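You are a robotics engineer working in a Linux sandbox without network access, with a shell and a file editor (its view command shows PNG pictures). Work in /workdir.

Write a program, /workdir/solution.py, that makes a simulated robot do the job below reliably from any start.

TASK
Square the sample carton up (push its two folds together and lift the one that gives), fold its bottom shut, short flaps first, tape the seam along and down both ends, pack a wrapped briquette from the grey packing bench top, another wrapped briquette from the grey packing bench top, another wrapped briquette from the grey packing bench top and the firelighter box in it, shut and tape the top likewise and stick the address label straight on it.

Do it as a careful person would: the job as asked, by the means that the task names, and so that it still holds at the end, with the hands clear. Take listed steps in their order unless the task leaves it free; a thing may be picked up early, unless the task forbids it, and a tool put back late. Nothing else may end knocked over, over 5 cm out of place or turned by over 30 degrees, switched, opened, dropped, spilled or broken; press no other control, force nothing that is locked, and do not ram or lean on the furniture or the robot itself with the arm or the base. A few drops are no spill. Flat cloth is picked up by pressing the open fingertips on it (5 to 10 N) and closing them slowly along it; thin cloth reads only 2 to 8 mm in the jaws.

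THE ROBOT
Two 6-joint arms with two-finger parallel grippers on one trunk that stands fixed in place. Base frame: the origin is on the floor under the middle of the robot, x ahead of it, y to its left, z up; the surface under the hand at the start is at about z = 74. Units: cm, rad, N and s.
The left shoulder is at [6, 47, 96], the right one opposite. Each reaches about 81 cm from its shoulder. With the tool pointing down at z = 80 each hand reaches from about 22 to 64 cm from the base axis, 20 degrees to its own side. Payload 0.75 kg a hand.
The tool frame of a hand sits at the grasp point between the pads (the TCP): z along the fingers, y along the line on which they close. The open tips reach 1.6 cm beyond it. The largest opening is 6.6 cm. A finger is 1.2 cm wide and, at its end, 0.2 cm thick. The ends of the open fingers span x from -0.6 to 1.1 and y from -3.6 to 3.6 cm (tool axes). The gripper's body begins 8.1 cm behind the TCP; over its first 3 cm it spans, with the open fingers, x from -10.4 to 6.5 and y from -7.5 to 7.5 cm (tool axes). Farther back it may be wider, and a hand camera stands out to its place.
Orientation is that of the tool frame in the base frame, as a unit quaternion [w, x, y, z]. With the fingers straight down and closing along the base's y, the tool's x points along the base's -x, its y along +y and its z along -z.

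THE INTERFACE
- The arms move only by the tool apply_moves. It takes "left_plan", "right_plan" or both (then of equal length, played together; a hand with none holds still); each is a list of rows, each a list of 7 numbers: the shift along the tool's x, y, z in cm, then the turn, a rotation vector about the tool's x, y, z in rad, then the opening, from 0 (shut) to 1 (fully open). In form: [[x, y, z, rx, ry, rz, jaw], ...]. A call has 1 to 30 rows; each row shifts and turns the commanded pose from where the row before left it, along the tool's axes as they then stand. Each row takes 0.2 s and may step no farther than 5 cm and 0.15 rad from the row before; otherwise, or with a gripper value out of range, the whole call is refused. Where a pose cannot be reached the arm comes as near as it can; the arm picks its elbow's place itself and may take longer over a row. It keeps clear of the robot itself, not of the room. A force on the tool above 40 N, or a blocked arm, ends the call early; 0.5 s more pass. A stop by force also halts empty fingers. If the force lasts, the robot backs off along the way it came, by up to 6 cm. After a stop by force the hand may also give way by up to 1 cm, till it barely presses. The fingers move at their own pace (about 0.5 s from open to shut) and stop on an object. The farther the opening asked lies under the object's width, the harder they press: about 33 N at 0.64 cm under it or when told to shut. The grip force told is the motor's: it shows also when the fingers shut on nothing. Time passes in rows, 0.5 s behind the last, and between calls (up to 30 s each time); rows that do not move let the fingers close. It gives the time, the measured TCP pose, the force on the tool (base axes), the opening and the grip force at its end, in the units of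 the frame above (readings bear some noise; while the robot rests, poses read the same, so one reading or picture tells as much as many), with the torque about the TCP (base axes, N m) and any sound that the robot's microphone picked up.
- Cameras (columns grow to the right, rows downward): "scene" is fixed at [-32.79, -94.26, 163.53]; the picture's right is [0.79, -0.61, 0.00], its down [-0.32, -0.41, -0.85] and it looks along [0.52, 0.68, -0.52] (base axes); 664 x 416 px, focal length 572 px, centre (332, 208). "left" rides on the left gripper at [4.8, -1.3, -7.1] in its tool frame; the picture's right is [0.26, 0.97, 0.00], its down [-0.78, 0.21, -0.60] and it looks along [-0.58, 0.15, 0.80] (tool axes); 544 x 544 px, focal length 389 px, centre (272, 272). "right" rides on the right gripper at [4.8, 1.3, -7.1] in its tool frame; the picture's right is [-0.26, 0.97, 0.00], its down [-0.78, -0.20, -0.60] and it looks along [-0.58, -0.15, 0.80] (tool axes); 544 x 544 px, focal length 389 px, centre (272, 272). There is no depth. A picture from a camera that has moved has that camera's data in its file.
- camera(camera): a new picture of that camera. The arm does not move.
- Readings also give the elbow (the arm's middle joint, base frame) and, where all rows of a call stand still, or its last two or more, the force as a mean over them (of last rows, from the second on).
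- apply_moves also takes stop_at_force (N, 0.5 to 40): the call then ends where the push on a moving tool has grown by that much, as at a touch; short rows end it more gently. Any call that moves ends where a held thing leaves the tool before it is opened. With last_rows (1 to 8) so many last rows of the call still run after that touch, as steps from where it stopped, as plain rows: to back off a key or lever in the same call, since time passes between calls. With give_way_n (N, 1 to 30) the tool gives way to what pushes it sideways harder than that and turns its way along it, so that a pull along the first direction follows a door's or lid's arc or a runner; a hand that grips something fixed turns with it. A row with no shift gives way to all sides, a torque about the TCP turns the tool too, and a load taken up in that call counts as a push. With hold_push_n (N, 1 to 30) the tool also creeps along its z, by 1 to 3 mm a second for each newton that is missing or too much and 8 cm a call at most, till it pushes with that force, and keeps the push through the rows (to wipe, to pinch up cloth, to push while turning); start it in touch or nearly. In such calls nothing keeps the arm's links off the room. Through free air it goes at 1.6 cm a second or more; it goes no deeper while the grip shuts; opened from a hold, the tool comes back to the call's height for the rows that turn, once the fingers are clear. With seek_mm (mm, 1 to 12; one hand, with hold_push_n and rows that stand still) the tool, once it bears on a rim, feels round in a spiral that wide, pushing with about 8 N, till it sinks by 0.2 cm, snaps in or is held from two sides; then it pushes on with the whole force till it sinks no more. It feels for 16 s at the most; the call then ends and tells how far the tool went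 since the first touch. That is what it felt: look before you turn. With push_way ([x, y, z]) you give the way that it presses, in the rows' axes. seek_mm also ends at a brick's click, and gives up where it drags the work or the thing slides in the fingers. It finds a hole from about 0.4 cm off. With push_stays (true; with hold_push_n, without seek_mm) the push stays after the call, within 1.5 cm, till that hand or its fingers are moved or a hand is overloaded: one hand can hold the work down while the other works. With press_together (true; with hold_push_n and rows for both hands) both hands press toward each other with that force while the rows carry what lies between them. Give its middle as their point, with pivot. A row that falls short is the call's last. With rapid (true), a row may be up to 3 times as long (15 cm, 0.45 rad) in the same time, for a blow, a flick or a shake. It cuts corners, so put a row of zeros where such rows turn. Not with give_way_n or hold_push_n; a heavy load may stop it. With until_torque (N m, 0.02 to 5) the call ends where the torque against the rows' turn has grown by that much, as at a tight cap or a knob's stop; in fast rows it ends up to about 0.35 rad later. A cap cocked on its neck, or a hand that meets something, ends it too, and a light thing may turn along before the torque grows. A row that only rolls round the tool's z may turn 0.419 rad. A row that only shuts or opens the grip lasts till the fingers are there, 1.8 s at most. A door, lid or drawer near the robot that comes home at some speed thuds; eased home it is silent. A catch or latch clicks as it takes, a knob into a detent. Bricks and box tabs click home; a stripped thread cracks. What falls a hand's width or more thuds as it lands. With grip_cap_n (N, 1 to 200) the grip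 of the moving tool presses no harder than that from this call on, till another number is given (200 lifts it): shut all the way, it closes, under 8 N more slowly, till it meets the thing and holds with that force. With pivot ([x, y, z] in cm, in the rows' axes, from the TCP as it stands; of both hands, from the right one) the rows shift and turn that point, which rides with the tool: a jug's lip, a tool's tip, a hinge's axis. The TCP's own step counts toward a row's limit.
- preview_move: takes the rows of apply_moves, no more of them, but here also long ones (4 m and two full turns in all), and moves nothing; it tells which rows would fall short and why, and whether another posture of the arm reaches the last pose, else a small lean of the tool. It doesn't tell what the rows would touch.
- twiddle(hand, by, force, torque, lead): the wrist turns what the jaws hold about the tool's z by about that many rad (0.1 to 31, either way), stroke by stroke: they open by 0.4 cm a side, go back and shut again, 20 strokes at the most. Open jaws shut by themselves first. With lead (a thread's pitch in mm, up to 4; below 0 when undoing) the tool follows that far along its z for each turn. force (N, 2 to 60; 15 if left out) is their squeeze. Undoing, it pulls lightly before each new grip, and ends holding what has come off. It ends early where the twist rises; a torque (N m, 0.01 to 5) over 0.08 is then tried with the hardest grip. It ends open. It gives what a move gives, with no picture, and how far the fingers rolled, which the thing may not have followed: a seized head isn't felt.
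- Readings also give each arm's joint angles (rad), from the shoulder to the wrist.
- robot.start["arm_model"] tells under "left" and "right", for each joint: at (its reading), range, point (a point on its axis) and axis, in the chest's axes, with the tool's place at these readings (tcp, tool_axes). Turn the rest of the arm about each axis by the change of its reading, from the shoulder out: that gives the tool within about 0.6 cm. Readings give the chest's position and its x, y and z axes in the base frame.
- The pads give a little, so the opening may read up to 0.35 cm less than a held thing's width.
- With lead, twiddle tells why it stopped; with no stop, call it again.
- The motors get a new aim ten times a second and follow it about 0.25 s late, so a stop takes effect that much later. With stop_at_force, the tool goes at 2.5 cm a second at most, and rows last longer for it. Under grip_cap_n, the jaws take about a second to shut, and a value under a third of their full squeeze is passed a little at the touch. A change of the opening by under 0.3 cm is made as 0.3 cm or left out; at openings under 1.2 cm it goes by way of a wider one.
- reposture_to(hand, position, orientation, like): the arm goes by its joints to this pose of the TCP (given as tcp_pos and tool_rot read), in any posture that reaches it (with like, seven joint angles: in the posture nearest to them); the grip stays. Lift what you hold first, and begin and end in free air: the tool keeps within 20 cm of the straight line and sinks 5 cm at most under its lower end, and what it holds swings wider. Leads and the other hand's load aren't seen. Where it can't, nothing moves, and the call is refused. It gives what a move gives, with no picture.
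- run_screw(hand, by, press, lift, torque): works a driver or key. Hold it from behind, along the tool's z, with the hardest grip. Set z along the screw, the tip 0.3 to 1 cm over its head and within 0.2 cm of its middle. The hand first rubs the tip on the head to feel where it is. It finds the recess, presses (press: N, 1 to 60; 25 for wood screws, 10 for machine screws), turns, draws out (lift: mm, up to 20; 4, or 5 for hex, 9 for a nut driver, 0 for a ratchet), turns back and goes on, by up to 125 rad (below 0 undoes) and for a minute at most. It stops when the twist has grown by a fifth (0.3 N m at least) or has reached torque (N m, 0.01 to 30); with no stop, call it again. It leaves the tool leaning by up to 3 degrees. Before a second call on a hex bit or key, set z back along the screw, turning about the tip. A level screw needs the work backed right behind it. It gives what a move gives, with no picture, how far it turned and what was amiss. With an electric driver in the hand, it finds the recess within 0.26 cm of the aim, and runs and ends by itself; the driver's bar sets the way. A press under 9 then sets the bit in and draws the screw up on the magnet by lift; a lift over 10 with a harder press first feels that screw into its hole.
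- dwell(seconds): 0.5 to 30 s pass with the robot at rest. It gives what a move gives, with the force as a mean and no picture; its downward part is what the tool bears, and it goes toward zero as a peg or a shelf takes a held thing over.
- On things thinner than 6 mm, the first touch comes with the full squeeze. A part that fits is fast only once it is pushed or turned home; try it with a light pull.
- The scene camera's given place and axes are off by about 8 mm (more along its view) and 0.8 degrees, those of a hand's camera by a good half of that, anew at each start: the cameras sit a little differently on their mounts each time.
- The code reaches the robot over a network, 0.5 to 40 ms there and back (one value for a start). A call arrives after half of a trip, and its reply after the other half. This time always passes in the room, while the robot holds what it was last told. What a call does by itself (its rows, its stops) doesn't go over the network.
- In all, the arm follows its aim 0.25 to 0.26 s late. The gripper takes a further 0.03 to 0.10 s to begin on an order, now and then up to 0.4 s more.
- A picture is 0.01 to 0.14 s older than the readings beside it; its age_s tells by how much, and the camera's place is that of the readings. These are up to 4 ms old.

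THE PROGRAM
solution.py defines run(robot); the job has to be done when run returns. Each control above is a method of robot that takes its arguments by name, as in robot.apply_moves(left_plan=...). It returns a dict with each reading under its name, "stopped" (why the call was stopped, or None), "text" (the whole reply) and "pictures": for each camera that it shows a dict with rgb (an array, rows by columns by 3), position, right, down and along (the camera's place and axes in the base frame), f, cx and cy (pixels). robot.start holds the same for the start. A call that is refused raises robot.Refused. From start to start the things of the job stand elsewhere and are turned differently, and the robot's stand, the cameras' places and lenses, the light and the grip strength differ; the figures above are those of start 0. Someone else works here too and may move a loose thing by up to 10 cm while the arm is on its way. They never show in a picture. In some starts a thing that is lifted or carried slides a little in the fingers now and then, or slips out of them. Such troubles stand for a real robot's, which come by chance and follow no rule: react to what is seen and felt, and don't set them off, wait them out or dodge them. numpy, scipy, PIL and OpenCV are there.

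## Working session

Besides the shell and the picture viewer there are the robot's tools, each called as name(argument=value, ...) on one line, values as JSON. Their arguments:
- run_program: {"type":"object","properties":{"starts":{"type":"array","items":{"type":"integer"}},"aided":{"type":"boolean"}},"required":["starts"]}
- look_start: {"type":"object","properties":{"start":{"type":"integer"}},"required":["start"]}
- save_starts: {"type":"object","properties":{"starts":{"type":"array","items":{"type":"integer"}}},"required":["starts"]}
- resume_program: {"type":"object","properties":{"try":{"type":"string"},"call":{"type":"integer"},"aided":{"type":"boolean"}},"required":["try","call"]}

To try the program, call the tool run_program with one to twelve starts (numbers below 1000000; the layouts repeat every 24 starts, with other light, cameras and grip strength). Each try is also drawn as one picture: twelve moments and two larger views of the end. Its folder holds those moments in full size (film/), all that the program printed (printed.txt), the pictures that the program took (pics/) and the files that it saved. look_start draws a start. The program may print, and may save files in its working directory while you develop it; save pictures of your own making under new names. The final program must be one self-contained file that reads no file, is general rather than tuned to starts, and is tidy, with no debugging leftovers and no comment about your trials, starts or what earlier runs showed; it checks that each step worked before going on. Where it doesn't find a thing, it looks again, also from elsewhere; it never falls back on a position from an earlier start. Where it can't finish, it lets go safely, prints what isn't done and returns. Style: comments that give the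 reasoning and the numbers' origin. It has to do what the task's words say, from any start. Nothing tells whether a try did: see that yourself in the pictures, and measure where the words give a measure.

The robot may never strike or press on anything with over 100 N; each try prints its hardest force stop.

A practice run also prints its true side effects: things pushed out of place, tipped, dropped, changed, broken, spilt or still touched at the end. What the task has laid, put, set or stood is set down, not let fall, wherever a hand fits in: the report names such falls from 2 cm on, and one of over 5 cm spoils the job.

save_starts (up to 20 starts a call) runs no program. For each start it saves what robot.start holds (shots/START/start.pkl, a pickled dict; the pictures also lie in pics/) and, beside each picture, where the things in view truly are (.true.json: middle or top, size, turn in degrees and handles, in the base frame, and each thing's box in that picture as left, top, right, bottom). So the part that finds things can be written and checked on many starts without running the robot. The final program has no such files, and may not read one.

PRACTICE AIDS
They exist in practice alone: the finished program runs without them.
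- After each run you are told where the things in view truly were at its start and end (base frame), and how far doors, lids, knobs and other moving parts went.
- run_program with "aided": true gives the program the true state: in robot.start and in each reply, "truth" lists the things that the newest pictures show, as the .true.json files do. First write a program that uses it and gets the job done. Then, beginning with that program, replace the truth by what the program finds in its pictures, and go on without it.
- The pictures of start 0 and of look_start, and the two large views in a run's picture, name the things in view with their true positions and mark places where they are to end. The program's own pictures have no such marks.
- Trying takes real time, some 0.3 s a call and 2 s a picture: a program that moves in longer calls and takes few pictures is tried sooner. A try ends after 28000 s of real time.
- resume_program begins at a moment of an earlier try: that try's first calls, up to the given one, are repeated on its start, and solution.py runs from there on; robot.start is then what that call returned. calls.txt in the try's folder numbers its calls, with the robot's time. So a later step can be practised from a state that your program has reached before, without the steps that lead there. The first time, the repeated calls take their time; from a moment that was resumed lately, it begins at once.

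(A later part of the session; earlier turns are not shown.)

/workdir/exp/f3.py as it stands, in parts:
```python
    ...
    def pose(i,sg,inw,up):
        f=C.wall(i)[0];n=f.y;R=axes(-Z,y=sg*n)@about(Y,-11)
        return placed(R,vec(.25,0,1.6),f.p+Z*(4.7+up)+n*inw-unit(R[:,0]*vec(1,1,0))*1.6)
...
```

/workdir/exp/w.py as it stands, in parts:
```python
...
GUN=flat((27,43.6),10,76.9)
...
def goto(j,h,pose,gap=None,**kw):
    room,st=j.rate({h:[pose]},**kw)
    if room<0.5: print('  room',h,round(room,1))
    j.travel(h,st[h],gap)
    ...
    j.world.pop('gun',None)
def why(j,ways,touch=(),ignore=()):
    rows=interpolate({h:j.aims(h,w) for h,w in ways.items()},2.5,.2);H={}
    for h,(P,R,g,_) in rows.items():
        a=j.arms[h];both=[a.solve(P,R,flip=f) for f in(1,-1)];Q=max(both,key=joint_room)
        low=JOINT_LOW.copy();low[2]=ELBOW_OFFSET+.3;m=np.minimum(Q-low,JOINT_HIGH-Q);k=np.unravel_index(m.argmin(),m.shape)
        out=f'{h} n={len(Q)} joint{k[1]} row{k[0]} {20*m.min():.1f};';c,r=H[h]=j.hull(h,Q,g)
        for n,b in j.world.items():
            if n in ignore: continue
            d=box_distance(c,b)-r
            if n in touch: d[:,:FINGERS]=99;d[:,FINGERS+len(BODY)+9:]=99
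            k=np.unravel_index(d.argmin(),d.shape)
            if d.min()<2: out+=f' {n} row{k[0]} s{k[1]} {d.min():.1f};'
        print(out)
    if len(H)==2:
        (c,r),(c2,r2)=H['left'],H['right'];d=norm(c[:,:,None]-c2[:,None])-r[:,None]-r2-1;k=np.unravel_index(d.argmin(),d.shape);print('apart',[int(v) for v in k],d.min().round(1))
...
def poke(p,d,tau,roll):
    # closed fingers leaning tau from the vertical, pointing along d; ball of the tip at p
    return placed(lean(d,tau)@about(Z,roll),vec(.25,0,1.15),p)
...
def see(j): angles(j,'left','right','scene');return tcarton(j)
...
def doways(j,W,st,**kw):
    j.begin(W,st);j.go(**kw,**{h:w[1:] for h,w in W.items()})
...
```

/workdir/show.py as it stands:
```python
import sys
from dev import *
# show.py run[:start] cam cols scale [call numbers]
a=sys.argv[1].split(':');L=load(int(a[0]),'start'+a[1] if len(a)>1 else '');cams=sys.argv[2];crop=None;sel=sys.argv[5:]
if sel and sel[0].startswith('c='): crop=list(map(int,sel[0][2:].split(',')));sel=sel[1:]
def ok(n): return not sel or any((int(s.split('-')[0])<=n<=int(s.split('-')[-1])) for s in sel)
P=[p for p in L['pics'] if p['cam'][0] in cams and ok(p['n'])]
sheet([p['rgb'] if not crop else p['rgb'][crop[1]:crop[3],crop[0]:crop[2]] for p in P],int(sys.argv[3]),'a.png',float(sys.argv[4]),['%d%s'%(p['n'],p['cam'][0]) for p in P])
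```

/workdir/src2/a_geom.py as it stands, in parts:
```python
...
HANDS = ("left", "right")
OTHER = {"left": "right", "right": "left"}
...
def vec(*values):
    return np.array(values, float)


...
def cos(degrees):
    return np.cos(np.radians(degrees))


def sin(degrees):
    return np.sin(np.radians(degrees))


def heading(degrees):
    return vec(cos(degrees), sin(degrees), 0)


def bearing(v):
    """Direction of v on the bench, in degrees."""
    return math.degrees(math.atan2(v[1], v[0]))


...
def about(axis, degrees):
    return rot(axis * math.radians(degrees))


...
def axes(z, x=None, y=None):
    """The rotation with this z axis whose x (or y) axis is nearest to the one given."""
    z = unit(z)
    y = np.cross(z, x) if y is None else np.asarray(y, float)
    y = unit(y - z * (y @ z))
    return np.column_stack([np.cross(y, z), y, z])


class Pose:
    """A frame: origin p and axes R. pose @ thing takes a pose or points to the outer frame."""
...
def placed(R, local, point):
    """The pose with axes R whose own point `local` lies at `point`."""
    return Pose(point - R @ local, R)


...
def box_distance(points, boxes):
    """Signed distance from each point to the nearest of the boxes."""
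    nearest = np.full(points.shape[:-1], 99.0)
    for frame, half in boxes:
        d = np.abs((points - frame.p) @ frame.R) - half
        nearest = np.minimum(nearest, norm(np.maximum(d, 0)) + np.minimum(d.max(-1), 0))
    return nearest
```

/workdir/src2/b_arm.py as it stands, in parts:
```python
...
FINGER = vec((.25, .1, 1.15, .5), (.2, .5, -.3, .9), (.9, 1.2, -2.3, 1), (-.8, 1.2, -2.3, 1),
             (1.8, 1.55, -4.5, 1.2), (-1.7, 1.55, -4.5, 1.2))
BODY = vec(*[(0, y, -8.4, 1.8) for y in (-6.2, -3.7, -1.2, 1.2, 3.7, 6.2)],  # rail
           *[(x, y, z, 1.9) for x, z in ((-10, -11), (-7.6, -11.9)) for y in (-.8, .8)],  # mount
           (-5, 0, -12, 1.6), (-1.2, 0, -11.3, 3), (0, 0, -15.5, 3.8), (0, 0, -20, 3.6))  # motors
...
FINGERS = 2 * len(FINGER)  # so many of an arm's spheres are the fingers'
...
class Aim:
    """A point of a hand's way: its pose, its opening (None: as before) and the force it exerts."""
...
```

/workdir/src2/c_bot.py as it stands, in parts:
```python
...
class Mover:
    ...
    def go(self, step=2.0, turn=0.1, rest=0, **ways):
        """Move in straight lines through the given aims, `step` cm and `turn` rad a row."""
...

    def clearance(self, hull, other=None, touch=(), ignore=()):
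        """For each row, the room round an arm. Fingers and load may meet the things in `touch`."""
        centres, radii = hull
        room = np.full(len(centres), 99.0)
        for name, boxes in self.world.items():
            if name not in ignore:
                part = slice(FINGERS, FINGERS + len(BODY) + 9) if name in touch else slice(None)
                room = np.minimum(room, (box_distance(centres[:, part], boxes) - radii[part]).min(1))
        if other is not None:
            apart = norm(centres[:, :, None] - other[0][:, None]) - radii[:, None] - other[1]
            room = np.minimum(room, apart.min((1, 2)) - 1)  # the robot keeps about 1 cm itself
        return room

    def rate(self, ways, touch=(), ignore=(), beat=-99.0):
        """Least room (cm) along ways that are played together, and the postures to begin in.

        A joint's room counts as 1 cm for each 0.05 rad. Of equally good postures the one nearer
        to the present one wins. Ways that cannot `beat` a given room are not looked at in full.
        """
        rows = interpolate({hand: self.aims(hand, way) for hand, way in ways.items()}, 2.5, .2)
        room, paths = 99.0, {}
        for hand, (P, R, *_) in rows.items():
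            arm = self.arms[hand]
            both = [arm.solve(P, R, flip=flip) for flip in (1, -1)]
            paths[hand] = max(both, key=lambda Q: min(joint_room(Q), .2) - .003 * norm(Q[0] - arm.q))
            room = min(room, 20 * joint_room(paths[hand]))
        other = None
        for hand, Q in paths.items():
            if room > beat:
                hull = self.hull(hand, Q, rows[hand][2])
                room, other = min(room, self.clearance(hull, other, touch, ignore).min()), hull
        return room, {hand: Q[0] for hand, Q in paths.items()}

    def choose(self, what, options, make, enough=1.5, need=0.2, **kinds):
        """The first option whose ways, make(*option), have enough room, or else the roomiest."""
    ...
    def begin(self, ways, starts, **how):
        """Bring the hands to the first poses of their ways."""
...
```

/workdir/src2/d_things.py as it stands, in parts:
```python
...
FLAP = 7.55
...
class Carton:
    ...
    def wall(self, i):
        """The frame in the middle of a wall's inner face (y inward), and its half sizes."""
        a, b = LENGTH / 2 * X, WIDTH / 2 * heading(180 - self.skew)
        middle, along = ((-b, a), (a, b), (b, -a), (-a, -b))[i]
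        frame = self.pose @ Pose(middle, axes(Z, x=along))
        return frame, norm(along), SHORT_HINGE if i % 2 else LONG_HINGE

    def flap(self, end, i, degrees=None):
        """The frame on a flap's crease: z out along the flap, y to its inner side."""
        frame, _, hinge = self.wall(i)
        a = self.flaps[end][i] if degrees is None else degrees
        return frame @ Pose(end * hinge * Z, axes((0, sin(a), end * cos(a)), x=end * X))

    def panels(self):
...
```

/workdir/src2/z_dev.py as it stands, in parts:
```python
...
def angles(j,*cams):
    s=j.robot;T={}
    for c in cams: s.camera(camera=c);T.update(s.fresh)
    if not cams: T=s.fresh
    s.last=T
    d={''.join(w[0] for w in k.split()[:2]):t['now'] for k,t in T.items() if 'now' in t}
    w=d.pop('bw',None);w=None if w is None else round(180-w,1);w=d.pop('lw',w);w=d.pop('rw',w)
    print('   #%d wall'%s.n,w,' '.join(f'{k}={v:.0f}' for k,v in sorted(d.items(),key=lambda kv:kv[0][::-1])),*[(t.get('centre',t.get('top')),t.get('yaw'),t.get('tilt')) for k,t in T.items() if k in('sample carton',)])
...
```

resume_program(try="runs/022_start18", call=42, aided=true)

```text
start 18: the program crashed; ended at 116 s after 36 calls; force stops 0; side effects: none; picture: runs/037_start18/film.png
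truly, at the start (base frame, cm): wrapped briquette middle [27.0, -18.9, 75.9], turned 2.0 degrees; sample carton inside top [30.0, 21.5, 81.8], turned -90.0 degrees; wrapped briquette middle [27.0, -26.3, 75.9], turned 4.0 degrees; wrapped briquette middle [27.0, -11.5, 75.9], turned 0.0 degrees; firelighter box middle [46.0, -27.4, 75.5], turned 174.0 degrees; address label middle [44.5, -14.5, 81.5], turned -90.0 degrees; sample carton left wall middle [34.5, 25.0, 74.8], turned to 2.0 degrees (shut 90.0, open 0.0); sample carton left top flap middle [43.0, 25.0, 74.8], turned to 0.0 degrees (shut 90.0, open 0.0); sample carton front top flap middle [43.4, 21.5, 74.2], turned to 0.0 degrees (shut 90.0, open 0.0); sample carton back wall middle [34.5, 6.5, 75.1], turned to 178.0 degrees (shut 90.0, open 0.0); sample carton back top flap middle [43.4, 6.5, 75.1], turned to 0.0 degrees (shut 90.0, open 0.0); sample carton left bottom flap middle [26.0, 25.0, 74.8], turned to 0.0 degrees (shut 90.0, open 0.0); sample carton front bottom flap middle [25.6, 21.5, 74.2], turned to 0.0 degrees (shut 90.0, open 0.0); sample carton right wall middle [34.5, 3.0, 74.4], turned to 2.0 degrees (shut 90.0, open 0.0); sample carton back bottom flap middle [25.6, 6.5, 75.1], turned to 0.0 degrees (shut 90.0, open 0.0); label feeder middle [47.1, -14.5, 77.7], turned -90.0 degrees
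truly, at the end (base frame, cm): sample carton middle [29.3, 22.8, 86.6], turned -117.0 degrees; wrapped briquette middle [27.0, -18.9, 75.9], turned 2.0 degrees; sample carton inside top [36.1, 19.3, 91.1], turned -117.0 degrees; wrapped briquette middle [27.0, -26.3, 75.9], turned 4.0 degrees; wrapped briquette middle [27.0, -11.5, 75.9], turned 0.0 degrees; firelighter box middle [46.0, -27.4, 75.5], turned 174.0 degrees; address label middle [44.5, -14.5, 81.5], turned -90.0 degrees; sample carton back bottom flap middle [42.7, 15.1, 95.5], turned to -1.4 degrees (shut 90.0, open 0.0); sample carton front bottom flap middle [29.2, 22.8, 95.5], turned to -1.4 degrees (shut 90.0, open 0.0); sample carton back wall middle [42.7, 15.2, 86.6], turned to 92.6 degrees (shut 90.0, open 0.0); sample carton right bottom flap middle [32.8, 12.3, 91.1], turned to 93.3 degrees (shut 90.0, open 0.0); sample carton left bottom flap middle [39.2, 25.6, 91.4], turned to 88.3 degrees (shut 90.0, open 0.0); sample carton right wall middle [30.9, 9.0, 86.6], turned to 87.4 degrees (shut 90.0, open 0.0); sample carton left wall middle [41.1, 28.9, 86.6], turned to 87.4 degrees (shut 90.0, open 0.0); sample carton front top flap middle [29.3, 22.7, 77.8], turned to 0.4 degrees (shut 90.0, open 0.0); sample carton back top flap middle [42.6, 15.2, 77.8], turned to 0.9 degrees (shut 90.0, open 0.0)
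truly, parts that move: sample carton left wall turns from 90 (shut) to 0 (open) degrees: 2 at the start, 2 to 135 on the way, 87.4 at the end; sample carton left top flap turns from 90 (shut) to 0 (open) degrees: 0 at the start, 0 to 0 on the way, 0 at the end; sample carton front top flap turns from 90 (shut) to 0 (open) degrees: 0 at the start, 0 to 0.6 on the way, 0.4 at the end; sample carton back wall turns from 90 (shut) to 0 (open) degrees: 178 at the start, 45 to 178 on the way, 92.6 at the end; sample carton back top flap turns from 90 (shut) to 0 (open) degrees: 0 at the start, 0 to 1.4 on the way, 0.9 at the end; sample carton left bottom flap turns from 90 (shut) to 0 (open) degrees: 0 at the start, 0 to 93.7 on the way, 88.3 at the end; sample carton front bottom flap turns from 90 (shut) to 0 (open) degrees: 0 at the start, -1.5 to 3.4 on the way, -1.4 at the end; sample carton right wall turns from 90 (shut) to 0 (open) degrees: 2 at the start, 2 to 135 on the way, 87.4 at the end
.4] d [ 0.  -0.  -0.2] r0.4 F [ 1. -0. -3.] g 0.0  
#58 r [ 30.5   7.6 101.4] d [-0.  -0.1 -0.4] r0.5 F [2. 6. 0.] g 0.0  
   #61 wall 87.4 bb=-2 fb=-2 lb=55 rb=49 lt=0 rt=-0 ([29.2, 22.4, 86.6], -117.0, 90)
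   carton [35.87 18.66 86.63] x 63.2 z [-0. -0. -1.] 87.4 [-2. 55. -2. 49.] [ 0.  0.  0. -0.]
#62 r [ 25.1  -3.1 101.4] d [-0.1 -0.1 -0.2] r0.5 F [1. 3. 1.] g 0.0  
left n=18 joint1 row6 20.8; carton row6 s12 -0.3;
#63 l [41.4 26.4 98.9] d [0.3 0.  0.1] r0.4 F [0. 1. 1.] g 6.6  
#64 l [41.4 26.4 94. ] d [-0.2 -0.  -0.2] r0.6 F [ 1.  0. -1.] g 6.6  
#65 l [41.4 26.4 98.9] d [-0.1  0.1 -0.1] r0.6 F [-0. -0. -3.] g 6.6  
   #68 wall 87.4 bb=-1 fb=-1 lb=94 rb=49 bt=1 ft=1 lt=0 ([29.7, 23.4, 86.6], -117.0, 90)
   carton [36.39 19.71 86.64] x 63.4 z [ 0.  0. -1.] 87.4 [-1. 94. -1. 49.] [ 1.  0.  1. -0.]
left n=18 joint1 row6 17.4; carton row4 s16 -0.9;
#69 l [33.5 10.4 98.9] d [-0.1  0.1 -0. ] r0.3 F [-2.  4. -2.] g 6.6  
#70 l [33.5 10.4 94. ] d [-0.   0.2 -0.3] r0.7 F [ 1.  0. -2.] g 6.6  
#71 l [33.5 10.4 98.9] d [ 0.   0.2 -0.3] r0.7 F [ 0. -0. -2.] g 6.6  
   #74 wall 87.4 bb=-1 fb=-1 lb=88 rb=93 bt=1 rt=-0 ([29.3, 22.8, 86.6], -117.0, 90)
   carton [35.99 18.96 86.62] x 63.0 z [ 0. -0. -1.] 87.4 [-1. 88. -1. 93.] [ 1.  0.  1. -0.]
#75 l [ 40.4  23.8 104.9] d [-0.1  0.  -0.1] r0.3 F [ 1.  0. -2.] g 6.6  
((2, 0), 90, 90)
left n=18 joint5 row0 5.8; carton row7 s12 -1.8;
right n=18 joint2 row0 -6.1; carton row7 s13 -0.4;
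apart [10, 0, 0] 1.6
#76 l [45.8 14.5 97.5] d [-0.   0.2  0.4] r0.4 F [ 1. -1.  1.] g 0.0  
#77 r [25.6 19.5 96.4] d [ 0.1 -0.1  0.7] r0.8 F [-0.  0.  1.] g 0.0  
#78 reposture right [-0.   -0.04  0.    0.12 -0.   -0.05  0.03]
Traceback (most recent call last):
  File "solution.py", line 645, in run
    main(j)
    ~~~~^^^
  File "solution.py", line 792, in main
    longfold(j,-1);see(j)
    ~~~~~~~~^^^^^^
  File "solution.py", line 781, in longfold
    doways(j,W,st,step=.7)
    ~~~~~~^^^^^^^^^^^^^^^^
  File "solution.py", line 760, in doways
    j.begin(W,st);j.go(**kw,**{h:w[1:] for h,w in W.items()})
                  ~~~~^^^^^^^^^^^^^^^^^^^^^^^^^^^^^^^^^^^^^^^
  File "solution.py", line 398, in go
    raise Trouble(f"the {hand} arm cannot reach along its way")
<run_path>.Trouble: the right arm cannot reach along its way
```

```bash
cd /workdir; cat >> exp/w.py <<'E'
def pair(j,what,options,make,enough=1.5,need=.2,**kinds):
    good={}
    for h in HANDS:
        R=[(min(j.rate({h:make(h,*o)},**kinds)[0],enough),-k,o) for k,o in enumerate(options)];good[h]=[r[2] for r in sorted(R,reverse=True)[:4]]
    return j.choose(what,list(itertools.product(*good.values())),lambda a,b:{'left':make('left',*a),'right':make('right',*b)},enough,need,**kinds)
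def longfold(j,end):
    C=j.carton;angs=[-25,0,20,45,70,90,90,70,45,20]
    left=min((0,2),key=lambda i:C.wall(i)[0].y@vec(-1,1,0));d=C.pose.x*np.sign(C.pose.x[1])
    def mk(h,b,tau,roll):
        i=left if h=='left' else 2-left;R0=heading(bearing(C.pose.p-j.arms[h].shoulder)+b)
        return [Aim(poke(C.flap(end,i,a)@vec(0,-.8,5.8)-3*d,R0,tau,roll),0,C.flap(end,i,a).y*6*np.clip(a/20,0,1)*(k<8)) for k,a in enumerate(angs)]
    o,W,st=pair(j,'long',[(b,t,r) for b in(0,20,-20,40,-40) for t in(50,35) for r in(0,90,-90)],mk,touch=('carton',),need=-9);print(o);why(j,W,touch=('carton',))
    doways(j,W,st,step=.7)
E
cat > exp/a2.py <<'E'
def main(j):
    see(j);longfold(j,-1);see(j)
    goto(j,'left',GUN@Pose((6.3,0,9),axes(-Z,x=-X)),5.5)
E
./go exp/a2.py 37 75
```

```text
   carton [35.99 18.96 86.62] x 63.0 z [ 0. -0. -1.] 87.4 [-1. 88. -1. 93.] [ 1.  0.  1. -0.]
((20, 35, 0), (0, 50, 90))
left n=18 joint2 row0 15.2; carton row10 s17 -0.5;
right n=18 joint1 row10 10.2; carton row4 s13 0.7;
apart [10, 12, 26] -0.4
   carton [35.99 18.96 86.62] x 63.0 z [ 0. -0. -1.] 87.4 [-1. 88. -1. 93.] [ 1.  0.  1. -0.]
dry ok 85
```

resume_program(try="runs/037_start18", call=75, aided=true)

```text
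start 18: the program ran to its end; ended at 124 s after 10 calls; force stops 0; side effects: none; picture: runs/038_start18/film.png
truly, at the start (base frame, cm): wrapped briquette middle [27.0, -18.9, 75.9], turned 2.0 degrees; sample carton inside top [30.0, 21.5, 81.8], turned -90.0 degrees; wrapped briquette middle [27.0, -26.3, 75.9], turned 4.0 degrees; wrapped briquette middle [27.0, -11.5, 75.9], turned 0.0 degrees; firelighter box middle [46.0, -27.4, 75.5], turned 174.0 degrees; address label middle [44.5, -14.5, 81.5], turned -90.0 degrees; sample carton left wall middle [34.5, 25.0, 74.8], turned to 2.0 degrees (shut 90.0, open 0.0); sample carton left top flap middle [43.0, 25.0, 74.8], turned to 0.0 degrees (shut 90.0, open 0.0); sample carton front top flap middle [43.4, 21.5, 74.2], turned to 0.0 degrees (shut 90.0, open 0.0); sample carton back wall middle [34.5, 6.5, 75.1], turned to 178.0 degrees (shut 90.0, open 0.0); sample carton back top flap middle [43.4, 6.5, 75.1], turned to 0.0 degrees (shut 90.0, open 0.0); sample carton left bottom flap middle [26.0, 25.0, 74.8], turned to 0.0 degrees (shut 90.0, open 0.0); sample carton front bottom flap middle [25.6, 21.5, 74.2], turned to 0.0 degrees (shut 90.0, open 0.0); sample carton right wall middle [34.5, 3.0, 74.4], turned to 2.0 degrees (shut 90.0, open 0.0); sample carton back bottom flap middle [25.6, 6.5, 75.1], turned to 0.0 degrees (shut 90.0, open 0.0); label feeder middle [47.1, -14.5, 77.7], turned -90.0 degrees
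truly, at the end (base frame, cm): sample carton middle [25.6, 28.7, 86.6], turned -131.0 degrees; wrapped briquette middle [27.0, -18.9, 75.9], turned 2.0 degrees; sample carton inside top [31.3, 23.7, 91.1], turned -131.0 degrees; wrapped briquette middle [27.0, -26.3, 75.9], turned 4.0 degrees; wrapped briquette middle [27.0, -11.5, 75.9], turned 0.0 degrees; firelighter box middle [46.0, -27.4, 75.5], turned 174.0 degrees; address label middle [44.5, -14.5, 81.5], turned -90.0 degrees; sample carton back bottom flap middle [36.5, 18.3, 95.5], turned to 4.9 degrees (shut 90.0, open 0.0); red tape gun middle [35.9, 46.9, 76.9], turned 10.0 degrees; sample carton back wall middle [36.7, 18.1, 86.6], turned to 92.6 degrees (shut 90.0, open 0.0); sample carton left wall middle [38.5, 31.8, 86.6], turned to 87.4 degrees (shut 90.0, open 0.0); sample carton right bottom flap middle [26.4, 17.8, 91.3], turned to 89.7 degrees (shut 90.0, open 0.0); sample carton left top flap middle [38.5, 31.8, 78.2], turned to 0.0 degrees (shut 90.0, open 0.0); sample carton left bottom flap middle [35.9, 29.1, 91.4], turned to 88.7 degrees (shut 90.0, open 0.0); sample carton front bottom flap middle [27.3, 27.2, 94.7], turned to 37.9 degrees (shut 90.0, open 0.0); sample carton right wall middle [23.8, 15.0, 86.6], turned to 87.4 degrees (shut 90.0, open 0.0)
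truly, parts that move: sample carton left wall turns from 90 (shut) to 0 (open) degrees: 2 at the start, 2 to 88.4 on the way, 87.4 at the end; sample carton left top flap turns from 90 (shut) to 0 (open) degrees: 0 at the start, 0 to 0 on the way, 0 at the end; sample carton front top flap turns from 90 (shut) to 0 (open) degrees: 0 at the start, 0 to 0.6 on the way, 0.4 at the end; sample carton back wall turns from 90 (shut) to 0 (open) degrees: 178 at the start, 91.6 to 178 on the way, 92.6 at the end; sample carton back top flap turns from 90 (shut) to 0 (open) degrees: 0 at the start, -0.8 to 1.4 on the way, -0.8 at the end; sample carton left bottom flap turns from 90 (shut) to 0 (open) degrees: 0 at the start, 0 to 93.7 on the way, 88.7 at the end; sample carton front bottom flap turns from 90 (shut) to 0 (open) degrees: 0 at the start, -1.5 to 37.9 on the way, 37.9 at the end; sample carton right wall turns from 90 (shut) to 0 (open) degrees: 2 at the start, 2 to 88.4 on the way, 87.4 at the end
   #78 wall 87.4 bb=-1 fb=-1 lb=88 rb=93 bt=1 lt=0 rt=-0 ([29.3, 22.8, 86.6], -117.0, 90)
   carton [36.   18.96 86.63] x 63.0 z [ 0. -0. -1.] 87.4 [-1. 88. -1. 93.] [ 1.  0.  1. -0.]
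((20, 35, 0), (0, 50, 90))
left n=16 joint2 row0 15.2; carton row9 s17 -0.5;
right n=16 joint1 row9 10.2; carton row3 s13 0.7;
apart [9, 12, 26] -0.4
#79 l [24.9 21.6 97.7] d [-0.2  0.2  0.1] r0.4 F [ 2. -3. -0.] g 0.0  
#80 r [43.8 10.2 97.4] d [-0.1 -0.3  0.4] r0.4 F [-4. -4. -0.] g 0.0  
#81 l [28.8 19.6 98.5] d [-0.2  0.   0. ] r0.5 F [ 2. -2. -0.] g 0.0  
#81 r [39.9 12.2 98.2] d [-0.  -0.1 -0.7] r0.7 F [ 0.  1. -2.] g 0.0  
   #84 wall 87.4 bb=5 fb=38 lb=89 rb=90 bt=-1 rt=-0 ([25.6, 28.7, 86.6], -131.0, 90)
   carton [31.15 23.4  86.62] x 48.8 z [ 0. -0. -1.] 87.4 [38. 89.  5. 90.] [ 1.  0. -1. -0.]
#85 l [33.2 44.7 85.9] d [-0.3  0.1  0.1] r0.3 F [ 0. -2.  1.] g 5.52
```

```bash
cd /workdir; python3 - <<'E'
import re
s=open('src2/c_bot.py').read()
old=s[s.index('    def clearance('):s.index('        if other is not None:\n            apart')]
new='''    def clearance(self, hull, other=None, touch=(), poke=(), ignore=()):
        """For each row, the room round an arm.

        Fingers and load may meet the things in `touch`, the fingertips alone those in `poke`.
        """
        centres, radii = hull
        room, n = np.full(len(centres), 99.0), np.arange(len(radii))
        for name, boxes in self.world.items():
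            if name not in ignore:
                part = ((n >= FINGERS) & (n < FINGERS + len(BODY) + 9) if name in touch else
                        (n != 0) & (n != len(FINGER)) if name in poke else n)
                room = np.minimum(room, (box_distance(centres[:, part], boxes) - radii[part]).min(1))
'''
s=s.replace(old,new).replace('def rate(self, ways, touch=(), ignore=(), beat=-99.0)','def rate(self, ways, beat=-99.0, **kinds)').replace('self.clearance(hull, other, touch, ignore)','self.clearance(hull, other, **kinds)')
open('src2/c_bot.py','w').write(s)
s=open('exp/w.py').read()
s=s.replace("def why(j,ways,touch=(),ignore=()):","def why(j,ways,touch=(),ignore=(),poke=()):").replace("            k=np.unravel_index(d.argmin(),d.shape)\n            if d.min()<2","            if n in poke: d[:,[0,len(FINGER)]]=99\n            k=np.unravel_index(d.argmin(),d.shape)\n            if d.min()<2")
s+='''
def backfold(j,end,i,h,top=90):
    C=j.carton;n=C.wall(i)[0].y;d=C.pose.x*np.sign(C.pose.x[1]);off=-6*d*(1-i%2);P=C.panels()
    angs=[0,15,30,50,70,top,top,70,50,30]
    def mk(g,b,tau,roll):
        R0=heading(bearing(C.pose.p-j.arms[g].shoulder)+b);at=lambda p,F=0*Z:Aim(poke(p+off,R0,tau,roll),0,F)
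        if g==h: return [at(C.flap(end,i,-25)@vec(0,-.8,5.8))]+[at(C.flap(end,i,a)@vec(0,-.8,5.8),C.flap(end,i,a).y*6*np.clip(a/15,0,1)*(k<8)) for k,a in enumerate(angs)]
        p=C.flap(end,(i+2)%4,0)@vec(0,-.8,-1.3);return [at(p+2.5*n)]+[at(p,-n*5*(0<a<60 and k<5)) for k,a in enumerate(angs)]
    o,W,st=pair(j,'long',[(b,t,r) for b in(0,25,-25,50,-50,80,-80) for t in(55,35) for r in(0,90,-90)],mk,enough=.1,poke=('carton',),need=-9);print(o);why(j,W,poke=('carton',))
    doways(j,W,st,step=.7)
'''
open('exp/w.py','w').write(s)
E
cat > exp/a2.py <<'E'
def main(j):
    see(j);backfold(j,-1,0,'left');see(j);backfold(j,-1,2,'right');see(j)
    goto(j,'left',GUN@Pose((6.3,0,9),axes(-Z,x=-X)),5.5)
E
time ./go exp/a2.py 37 75
```

```text
   carton [35.99 18.96 86.62] x 63.0 z [ 0. -0. -1.] 87.4 [-1. 88. -1. 93.] [ 1.  0.  1. -0.]
((80, 35, 0), (50, 55, -90))
left n=16 joint4 row2 14.3; carton row3 s7 -0.9;
right n=16 joint2 row0 1.2; carton row2 s7 0.3;
apart [10, 12, 12] 6.1
   carton [35.99 18.96 86.62] x 63.0 z [ 0. -0. -1.] 87.4 [-1. 88. -1. 93.] [ 1.  0.  1. -0.]
((0, 55, 0), (-25, 35, 0))
left n=17 joint2 row0 7.7; carton row2 s1 0.6;
right n=17 joint2 row5 4.9; carton row3 s7 -0.9;
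apart [9, 18, 17] 3.8
   carton [35.99 18.96 86.62] x 63.0 z [ 0. -0. -1.] 87.4 [-1. 88. -1. 93.] [ 1.  0.  1. -0.]
dry ok 94
real	0m4.564s
user	0m3.980s
sys	0m0.311s
```

resume_program(try="runs/037_start18", call=75, aided=true)

```text
start 18: the program ran to its end; ended at 161 s after 21 calls; force stops 0; side effects: order carton is still touched; picture: runs/039_start18/film.png
truly, at the start (base frame, cm): wrapped briquette middle [27.0, -18.9, 75.9], turned 2.0 degrees; sample carton inside top [30.0, 21.5, 81.8], turned -90.0 degrees; wrapped briquette middle [27.0, -26.3, 75.9], turned 4.0 degrees; wrapped briquette middle [27.0, -11.5, 75.9], turned 0.0 degrees; firelighter box middle [46.0, -27.4, 75.5], turned 174.0 degrees; address label middle [44.5, -14.5, 81.5], turned -90.0 degrees; sample carton left wall middle [34.5, 25.0, 74.8], turned to 2.0 degrees (shut 90.0, open 0.0); sample carton left top flap middle [43.0, 25.0, 74.8], turned to 0.0 degrees (shut 90.0, open 0.0); sample carton front top flap middle [43.4, 21.5, 74.2], turned to 0.0 degrees (shut 90.0, open 0.0); sample carton back wall middle [34.5, 6.5, 75.1], turned to 178.0 degrees (shut 90.0, open 0.0); sample carton back top flap middle [43.4, 6.5, 75.1], turned to 0.0 degrees (shut 90.0, open 0.0); sample carton left bottom flap middle [26.0, 25.0, 74.8], turned to 0.0 degrees (shut 90.0, open 0.0); sample carton front bottom flap middle [25.6, 21.5, 74.2], turned to 0.0 degrees (shut 90.0, open 0.0); sample carton right wall middle [34.5, 3.0, 74.4], turned to 2.0 degrees (shut 90.0, open 0.0); sample carton back bottom flap middle [25.6, 6.5, 75.1], turned to 0.0 degrees (shut 90.0, open 0.0); label feeder middle [47.1, -14.5, 77.7], turned -90.0 degrees
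truly, at the end (base frame, cm): sample carton middle [28.4, 31.0, 80.4], turned -139.0 degrees; wrapped briquette middle [27.0, -18.9, 75.9], turned 2.0 degrees; wrapped briquette middle [27.0, -26.3, 75.9], turned 4.0 degrees; wrapped briquette middle [27.0, -11.5, 75.9], turned 0.0 degrees; firelighter box middle [46.0, -27.4, 75.5], turned 174.0 degrees; address label middle [44.5, -14.5, 81.5], turned -90.0 degrees; sample carton front bottom flap middle [24.8, 35.9, 86.1], turned to 40.7 degrees (shut 90.0, open 0.0); sample carton back top flap middle [38.1, 20.0, 90.1], turned to 2.6 degrees (shut 90.0, open 0.0); sample carton back bottom flap middle [28.3, 32.5, 98.0], turned to 1.1 degrees (shut 90.0, open 0.0); sample carton left top flap middle [44.0, 29.9, 82.6], turned to -0.2 degrees (shut 90.0, open 0.0); sample carton back wall middle [33.2, 26.2, 94.2], turned to 92.6 degrees (shut 90.0, open 0.0); sample carton right top flap middle [27.1, 15.4, 84.5], turned to 0.0 degrees (shut 90.0, open 0.0); sample carton front top flap middle [33.4, 24.7, 76.6], turned to 2.3 degrees (shut 90.0, open 0.0); sample carton right wall middle [22.4, 21.4, 88.3], turned to 87.4 degrees (shut 90.0, open 0.0); label feeder middle [47.1, -14.5, 77.7], turned -90.0 degrees; carton leaflet middle [69.4, 14.0, 87.3], turned -90.0 degrees
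truly, parts that move: sample carton left wall turns from 90 (shut) to 0 (open) degrees: 2 at the start, 2 to 88.1 on the way, 87.4 at the end; sample carton left top flap turns from 90 (shut) to 0 (open) degrees: 0 at the start, -0.2 to 0.2 on the way, -0.2 at the end; sample carton front top flap turns from 90 (shut) to 0 (open) degrees: 0 at the start, -0.6 to 8.5 on the way, 2.3 at the end; sample carton back wall turns from 90 (shut) to 0 (open) degrees: 178 at the start, 91.9 to 178 on the way, 92.6 at the end; sample carton back top flap turns from 90 (shut) to 0 (open) degrees: 0 at the start, 0 to 2.6 on the way, 2.6 at the end; sample carton left bottom flap turns from 90 (shut) to 0 (open) degrees: 0 at the start, 0 to 89.6 on the way, 89.4 at the end; sample carton front bottom flap turns from 90 (shut) to 0 (open) degrees: 0 at the start, -1.4 to 83.9 on the way, 40.7 at the end; sample carton right wall turns from 90 (shut) to 0 (open) degrees: 2 at the start, 2 to 88.1 on the way, 87.4 at the end
   #78 wall 87.4 bb=-1 fb=-1 lb=88 rb=93 bt=1 lt=0 rt=-0 ([29.3, 22.8, 86.6], -117.0, 90)
   carton [36.   18.96 86.63] x 63.0 z [ 0. -0. -1.] 87.4 [-1. 88. -1. 93.] [ 1.  0.  1. -0.]
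((-80, 35, 90), (50, 55, -90))
left n=15 joint3 row5 11.2; carton row3 s1 -0.8;
right n=15 joint2 row0 1.2; carton row2 s7 0.3;
apart [9, 8, 6] 8.0
#79 l [ 26.7  11.2 120.1] d [ 0.1  0.2 -0. ] r0.2 F [ 0. -0.  1.] g 0.0  
#80 l [24.1 19.5 97.6] d [0.  0.  0.2] r0.3 F [-1. -1.  1.] g 0.0  
#81 r [ 44.8  12.5 118.8] d [-0.1 -0.2  0.4] r0.6 F [-4. -3. -0.] g 0.0  
#82 r [42.9  7.5 91.1] d [-0.1 -0.1  0.4] r0.3 F [1. 1. 2.] g 0.0  
#83 l [28.9 17.  98.1] d [-0.2  0.1 -0.1] r0.5 F [ 2. -1. -0.] g 0.0  
#83 r [40.7  8.6 91.1] d [ 1.5 -1.1 -0.3] r1.7 F [ 6.  1. -1.] g 0.0  
   #86 wall 87.4 bb=2 fb=8 lb=88 rb=90 bt=3 ft=0 lt=-0 rt=0 ([31.7, 22.8, 91.5], -124.0, 110)
   carton [37.39 18.36 88.89] x 55.7 z [-0.3   0.16 -0.94] 87.4 [ 8. 88.  2. 90.] [ 0. -0.  3.  0.]
((0, 55, 0), (25, 35, 90))
left n=16 joint2 row0 10.5; carton row2 s1 0.9;
right n=16 joint2 row5 2.8; carton row3 s1 -0.9;
apart [10, 6, 2] 8.0
#87 l [23.9 16.8 98.2] d [-0.4 -0.1  0.1] r1.5 F [ 1. -0.  0.] g 0.0  {'left hand out of reach, approached as far as the arm can': "row 30 (row 30: the arm can't take that pose from this posture; short by 0.4 cm and 0.035 rad)"}
#88 reposture left [-0.03 -0.01  0.    0.01 -0.19 -0.15  0.23]
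#89 l [26.5 19.5 97.2] d [-0.2 -0.1 -0.1] r0.7 F [-1.  0.  1.] g 0.0  
#90 r [45.3  5.1 95.9] d [-0.2 -0.1  0.4] r0.3 F [-6. -5. -1.] g 0.0  
#91 l [28.4 18.1 96.4] d [-0.2 -0.2 -0.2] r1.0 F [-4.  2.  1.] g 0.0  
#91 r [41.3  8.  98.2] d [ 0.6 -0.6  0.3] r0.8 F [-4. -6. -1.] g 0.0  
   #94 wall 88.1 bb=4 fb=14 lb=88 rb=90 ft=-1 rt=0 ([30.4, 20.5, 86.6], -121.0, 90)
   carton [36.9  16.35 86.62] x 59.4 z [-0. -0. -1.] 88.1 [14. 88.  4. 90.] [-1. -0.  3.  0.]
#95 l [37.6 43.5 89.4] d [0.9 0.7 0.7] r3.8 F [ 5.  5. 15.] g 5.44  
#96 l [33.2 44.7 85.9] d [-0.2 -0.2 -0.2] r0.3 F [-2.  0.  1.] g 5.52
```

```bash
cd /workdir; ./py show.py 39 lrs 3 .7 84-94
```

```text
(no output)
```

View /workdir/tmp/a.png

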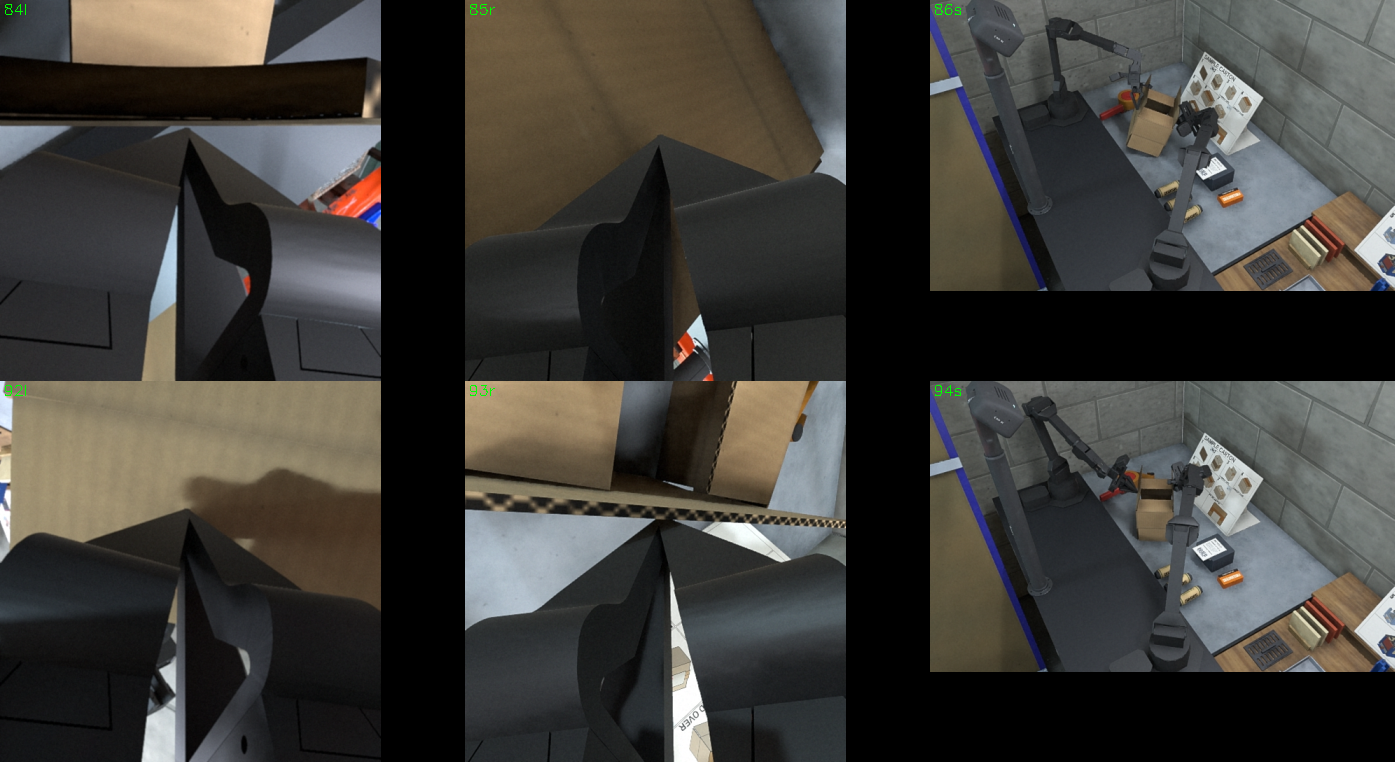

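```bash
cd /workdir; cat >> exp/w.py <<'E'
def hookway(C,end,i,angs,s,lam,roll,F=6,r=5.8,dl=38):
    f=C.wall(i)[0];n=f.y;m=n*cos(dl)-Z*sin(dl);tp=24 if roll%180 else 20
    R=about(m,lam)@axes(-Z*cos(dl-tp)-n*sin(dl-tp),x=n)@about(Z,roll);W=[]
    for k,a in enumerate(angs):
        g=C.flap(end,i,a);e=max(dl-a,0);p=g@vec(0,-.8-(FLAP-r)*np.tan(np.radians(min(e,45))),r)+s
        W.append(Aim(placed(R,vec(.25,0,1.15),p),0,(g.y*cos(e)-g.z*sin(e))*F*np.clip(a/12,0,1)*(a>=max(angs[:k+1]) or a>60)))
    return W
def backfold(j,end,i,h,top=90,watch=True):
    C=j.carton;n=C.wall(i)[0].y;d=C.pose.x*np.sign(C.pose.x[1]);off=-4*d*(1-i%2);g=OTHER[h]
    angs=[-15,0,12,24,38,55,72,top,top,70,50,35]
    o,W,st=j.choose('hook',[(l,r) for l in(0,20,-20,35,-35,50,-50) for r in(0,180,90,-90)],lambda l,r:{h:hookway(C,end,i,angs,off,l,r)},enough=.7,touch=('carton',),need=-9);print(o)
    def mk(b,tau,roll):
        R0=heading(bearing(C.pose.p-j.arms[g].shoulder)+b);at=lambda p,F=0*Z:Aim(poke(p+off,R0,tau,roll),0,F)
        p=C.flap(end,(i+2)%4,0)@vec(0,-.8,-1.3);return {g:[at(p+2.5*n)]+[at(p,-n*(a.push[:3]@n)) for a in W[h][1:-1]]+[at(p+2.5*n)],h:W[h]}
    o,W,st=j.choose('back',[(b,t,r) for b in(0,25,-25,50,-50,80,-80) for t in(55,35) for r in(0,90,-90)],mk,enough=.1,touch=('carton',),need=-9) if 0 else j.choose('back',[(b,t,r) for b in(0,25,-25,40,-40,50,-50,80,-80) for t in(55,35,70) for r in(0,90,-90)],lambda *o:{g:mk(*o)[g]},enough=.1,poke=('carton',),need=-9)[:1]+(W,st)
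    W=mk(*o);st=j.rate(W)[1];print(o);why(j,W,touch=('carton',))
    j.begin(W,st)
    for k in range(1,len(angs)):
        j.go(step=.7,**{q:w[k] for q,w in W.items()})
        if watch and k in(2,3,4,5,7): angles(j,'scene')
E
cat > exp/a2.py <<'E'
def main(j):
    see(j);backfold(j,-1,0,'left');see(j);backfold(j,-1,2,'right');see(j)
E
time ./go exp/a2.py 37 75
```

```text
   carton [35.99 18.96 86.62] x 63.0 z [ 0. -0. -1.] 87.4 [-1. 88. -1. 93.] [ 1.  0.  1. -0.]
(0, 180)
(40, 55, 90)
right n=15 joint2 row0 2.7; carton row1 s26 0.7;
left n=15 joint4 row14 10.8; carton row9 s20 1.8;
apart [9, 18, 17] -1.8
   carton [35.99 18.96 86.62] x 63.0 z [ 0. -0. -1.] 87.4 [-1. 88. -1. 93.] [ 1.  0.  1. -0.]
(-50, 0)
(0, 55, 0)
left n=18 joint2 row0 6.9;
right n=18 joint1 row10 10.3; carton row6 s13 1.9;
apart [10, 18, 17] 6.8
   carton [35.99 18.96 86.62] x 63.0 z [ 0. -0. -1.] 87.4 [-1. 88. -1. 93.] [ 1.  0.  1. -0.]
dry ok 120
real	0m2.095s
user	0m1.754s
sys	0m0.216s
```

resume_program(try="runs/037_start18", call=75, aided=true)

```text
start 18: the program ran to its end; ended at 151 s after 46 calls; force stops 0; side effects: none; picture: runs/040_start18/film.png
truly, at the start (base frame, cm): wrapped briquette middle [27.0, -18.9, 75.9], turned 2.0 degrees; sample carton inside top [30.0, 21.5, 81.8], turned -90.0 degrees; wrapped briquette middle [27.0, -26.3, 75.9], turned 4.0 degrees; wrapped briquette middle [27.0, -11.5, 75.9], turned 0.0 degrees; firelighter box middle [46.0, -27.4, 75.5], turned 174.0 degrees; address label middle [44.5, -14.5, 81.5], turned -90.0 degrees; sample carton left wall middle [34.5, 25.0, 74.8], turned to 2.0 degrees (shut 90.0, open 0.0); sample carton left top flap middle [43.0, 25.0, 74.8], turned to 0.0 degrees (shut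 90.0, open 0.0); sample carton front top flap middle [43.4, 21.5, 74.2], turned to 0.0 degrees (shut 90.0, open 0.0); sample carton back wall middle [34.5, 6.5, 75.1], turned to 178.0 degrees (shut 90.0, open 0.0); sample carton back top flap middle [43.4, 6.5, 75.1], turned to 0.0 degrees (shut 90.0, open 0.0); sample carton left bottom flap middle [26.0, 25.0, 74.8], turned to 0.0 degrees (shut 90.0, open 0.0); sample carton front bottom flap middle [25.6, 21.5, 74.2], turned to 0.0 degrees (shut 90.0, open 0.0); sample carton right wall middle [34.5, 3.0, 74.4], turned to 2.0 degrees (shut 90.0, open 0.0); sample carton back bottom flap middle [25.6, 6.5, 75.1], turned to 0.0 degrees (shut 90.0, open 0.0); label feeder middle [47.1, -14.5, 77.7], turned -90.0 degrees
truly, at the end (base frame, cm): sample carton middle [29.7, 22.8, 86.6], turned -121.0 degrees; wrapped briquette middle [27.0, -18.9, 75.9], turned 2.0 degrees; wrapped briquette middle [27.0, -26.3, 75.9], turned 4.0 degrees; wrapped briquette middle [27.0, -11.5, 75.9], turned 0.0 degrees; firelighter box middle [46.0, -27.4, 75.5], turned 174.0 degrees; address label middle [44.5, -14.5, 81.5], turned -90.0 degrees; sample carton back bottom flap middle [40.4, 16.3, 94.4], turned to 46.3 degrees (shut 90.0, open 0.0); sample carton right bottom flap middle [32.5, 12.5, 91.3], turned to 89.9 degrees (shut 90.0, open 0.0); sample carton front bottom flap middle [31.8, 21.5, 94.6], turned to 41.6 degrees (shut 90.0, open 0.0); sample carton back wall middle [42.8, 14.9, 86.6], turned to 90.4 degrees (shut 90.0, open 0.0); sample carton right wall middle [30.5, 9.2, 86.6], turned to 89.6 degrees (shut 90.0, open 0.0); sample carton left bottom flap middle [40.0, 25.2, 91.4], turned to 88.5 degrees (shut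 90.0, open 0.0); sample carton right top flap middle [30.5, 9.2, 78.2], turned to -0.0 degrees (shut 90.0, open 0.0); sample carton back top flap middle [42.7, 14.9, 77.8], turned to 1.1 degrees (shut 90.0, open 0.0); red tape gun middle [35.9, 46.9, 76.9], turned 10.0 degrees; carton leaflet middle [69.4, 14.0, 87.3], turned -90.0 degrees
truly, parts that move: sample carton left wall turns from 90 (shut) to 0 (open) degrees: 2 at the start, 2 to 88.1 on the way, 88.1 at the end; sample carton left top flap turns from 90 (shut) to 0 (open) degrees: 0 at the start, 0 to 0 on the way, 0 at the end; sample carton front top flap turns from 90 (shut) to 0 (open) degrees: 0 at the start, 0 to 2 on the way, 1.7 at the end; sample carton back wall turns from 90 (shut) to 0 (open) degrees: 178 at the start, 89.7 to 178 on the way, 90.4 at the end; sample carton back top flap turns from 90 (shut) to 0 (open) degrees: 0 at the start, -2 to 4.2 on the way, 1.1 at the end; sample carton left bottom flap turns from 90 (shut) to 0 (open) degrees: 0 at the start, 0 to 89.7 on the way, 88.5 at the end; sample carton front bottom flap turns from 90 (shut) to 0 (open) degrees: 0 at the start, -1.4 to 84.2 on the way, 41.6 at the end; sample carton right wall turns from 90 (shut) to 0 (open) degrees: 2 at the start, 2 to 90.3 on the way, 89.6 at the end

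(0, 55, 0)
left n=15 joint2 row0 6.7;
right n=15 joint1 row8 10.1; carton row8 s26 0.8;
apart [8, 18, 12] 6.5
#100 l [24.2 21.5 91.3] d [-0.2  0.1  0. ] r0.4 F [ 0. -3. -1.] g 0.0  
#101 r [43.7  9.  97.5] d [-0.1 -0.2  0.3] r0.2 F [1. 0. 2.] g 0.0  
#102 r [43.4  9.4 97.4] d [-0.  -0.2  0.3] r0.2 F [1. 1. 1.] g 0.0  
#103 l [26.4 20.3 91.3] d [-0.2  0.2 -0.2] r0.3 F [-2.  2. -1.] g 0.0  
#103 r [41.9 10.2 98.2] d [ 0.2 -0.3 -0.2] r0.6 F [ 1. -1. -3.] g 0.0  
#104 l [26.4 20.3 91.3] d [-0.2  0.2 -0.2] r0.6 F [-5.  3. -0.] g 0.0  
#104 r [40.3 11.  98.4] d [-0.  -0.1 -0.2] r0.5 F [ 4. -3.  0.] g 0.0  
   #105 wall 88.1 bb=14 fb=43 lb=88 rb=90 bt=1 rt=-0 ([29.5, 23.0, 86.6], -119.0, 89)
#106 l [26.4 20.3 91.3] d [-0.2  0.2 -0.2] r0.7 F [-5.  5. -1.] g 0.0  
#106 r [38.8 11.8 98.2] d [ 0.1 -0.4 -0.5] r1.0 F [ 6. -1.  2.] g 0.0  
   #107 wall 88.0 bb=25 fb=43 lb=88 rb=90 bt=1 rt=-0 ([29.5, 23.0, 86.6], -119.0, 89)
#108 l [26.4 20.3 91.3] d [-0.2  0.2 -0.2] r0.6 F [-5.  5. -1.] g 0.0  
#108 r [37.3 12.6 97.5] d [ 0.6 -0.5 -0.1] r0.8 F [ 4. -5.  4.] g 0.0  
   #109 wall 89.7 bb=34 fb=43 lb=88 rb=90 bt=1 rt=-0 ([29.7, 22.9, 86.6], -121.0, 88)
#110 l [26.4 20.3 91.3] d [-0.2  0.2 -0.2] r0.6 F [-6.  5. -1.] g 0.0  
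#110 r [36.1 13.2 96.4] d [ 1.7 -1.1  0.2] r1.4 F [ 4. -3.  6.] g 0.0  
   #111 wall 89.7 bb=40 fb=43 lb=88 rb=90 bt=1 rt=-0 ([29.6, 22.9, 86.6], -121.0, 90)
#112 l [26.4 20.3 91.3] d [-0.2  0.  -0.1] r0.6 F [-4.  5. -1.] g 0.0  
#112 r [35.3 13.7 95. ] d [ 2.6 -1.4  0.5] r2.4 F [ 5. -2.  7.] g 0.0  
#113 l [26.4 20.3 91.3] d [-0.2  0.1 -0.1] r0.4 F [-3.  2. -1.] g 0.0  
#113 r [34.8 13.9 93.2] d [ 0.3 -0.4 -0. ] r0.5 F [0. 0. 6.] g 0.0  
   #114 wall 90.3 bb=88 fb=43 lb=90 bt=1 rt=-0 ([29.5, 22.8, 86.6], -121.0, 90)
#115 l [26.4 20.3 91.3] d [-0.2  0.1 -0.1] r0.4 F [-0.  1. -2.] g 0.0  
#115 r [34.8 13.9 93.2] d [ 0.1 -0.3 -0.2] r0.6 F [0. 1. 6.] g 0.0  
#116 l [26.4 20.3 91.3] d [-0.1  0.1 -0.1] r0.5 F [-1.  2. -0.] g 0.0  
#116 r [35.3 13.6 95.2] d [-0.8  0.  -1. ] r1.3 F [1. 1. 0.] g 0.0  
#117 l [26.4 20.3 91.3] d [-0.1  0.1 -0.2] r0.5 F [-0.  2.  1.] g 0.0  
#117 r [36.5 13.  96.8] d [ 0.3 -0.3 -0.5] r0.6 F [-0.  2. -2.] g 0.0  
#118 l [24.2 21.5 91.3] d [-0.1  0.2  0.1] r0.3 F [ 2. -2. -1.] g 0.0  
#118 r [37.6 12.4 97.7] d [-0.1 -0.1 -0.4] r0.5 F [ 0.  0. -2.] g 0.0  
   #121 wall 89.6 bb=46 fb=42 lb=88 rb=90 bt=1 rt=-0 ([29.7, 22.8, 86.6], -121.0, 90)
   carton [36.23 18.82 86.63] x 59.2 z [ 0. -0. -1.] 89.6 [42. 88. 46. 90.] [ 2.  0.  1. -0.]
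```

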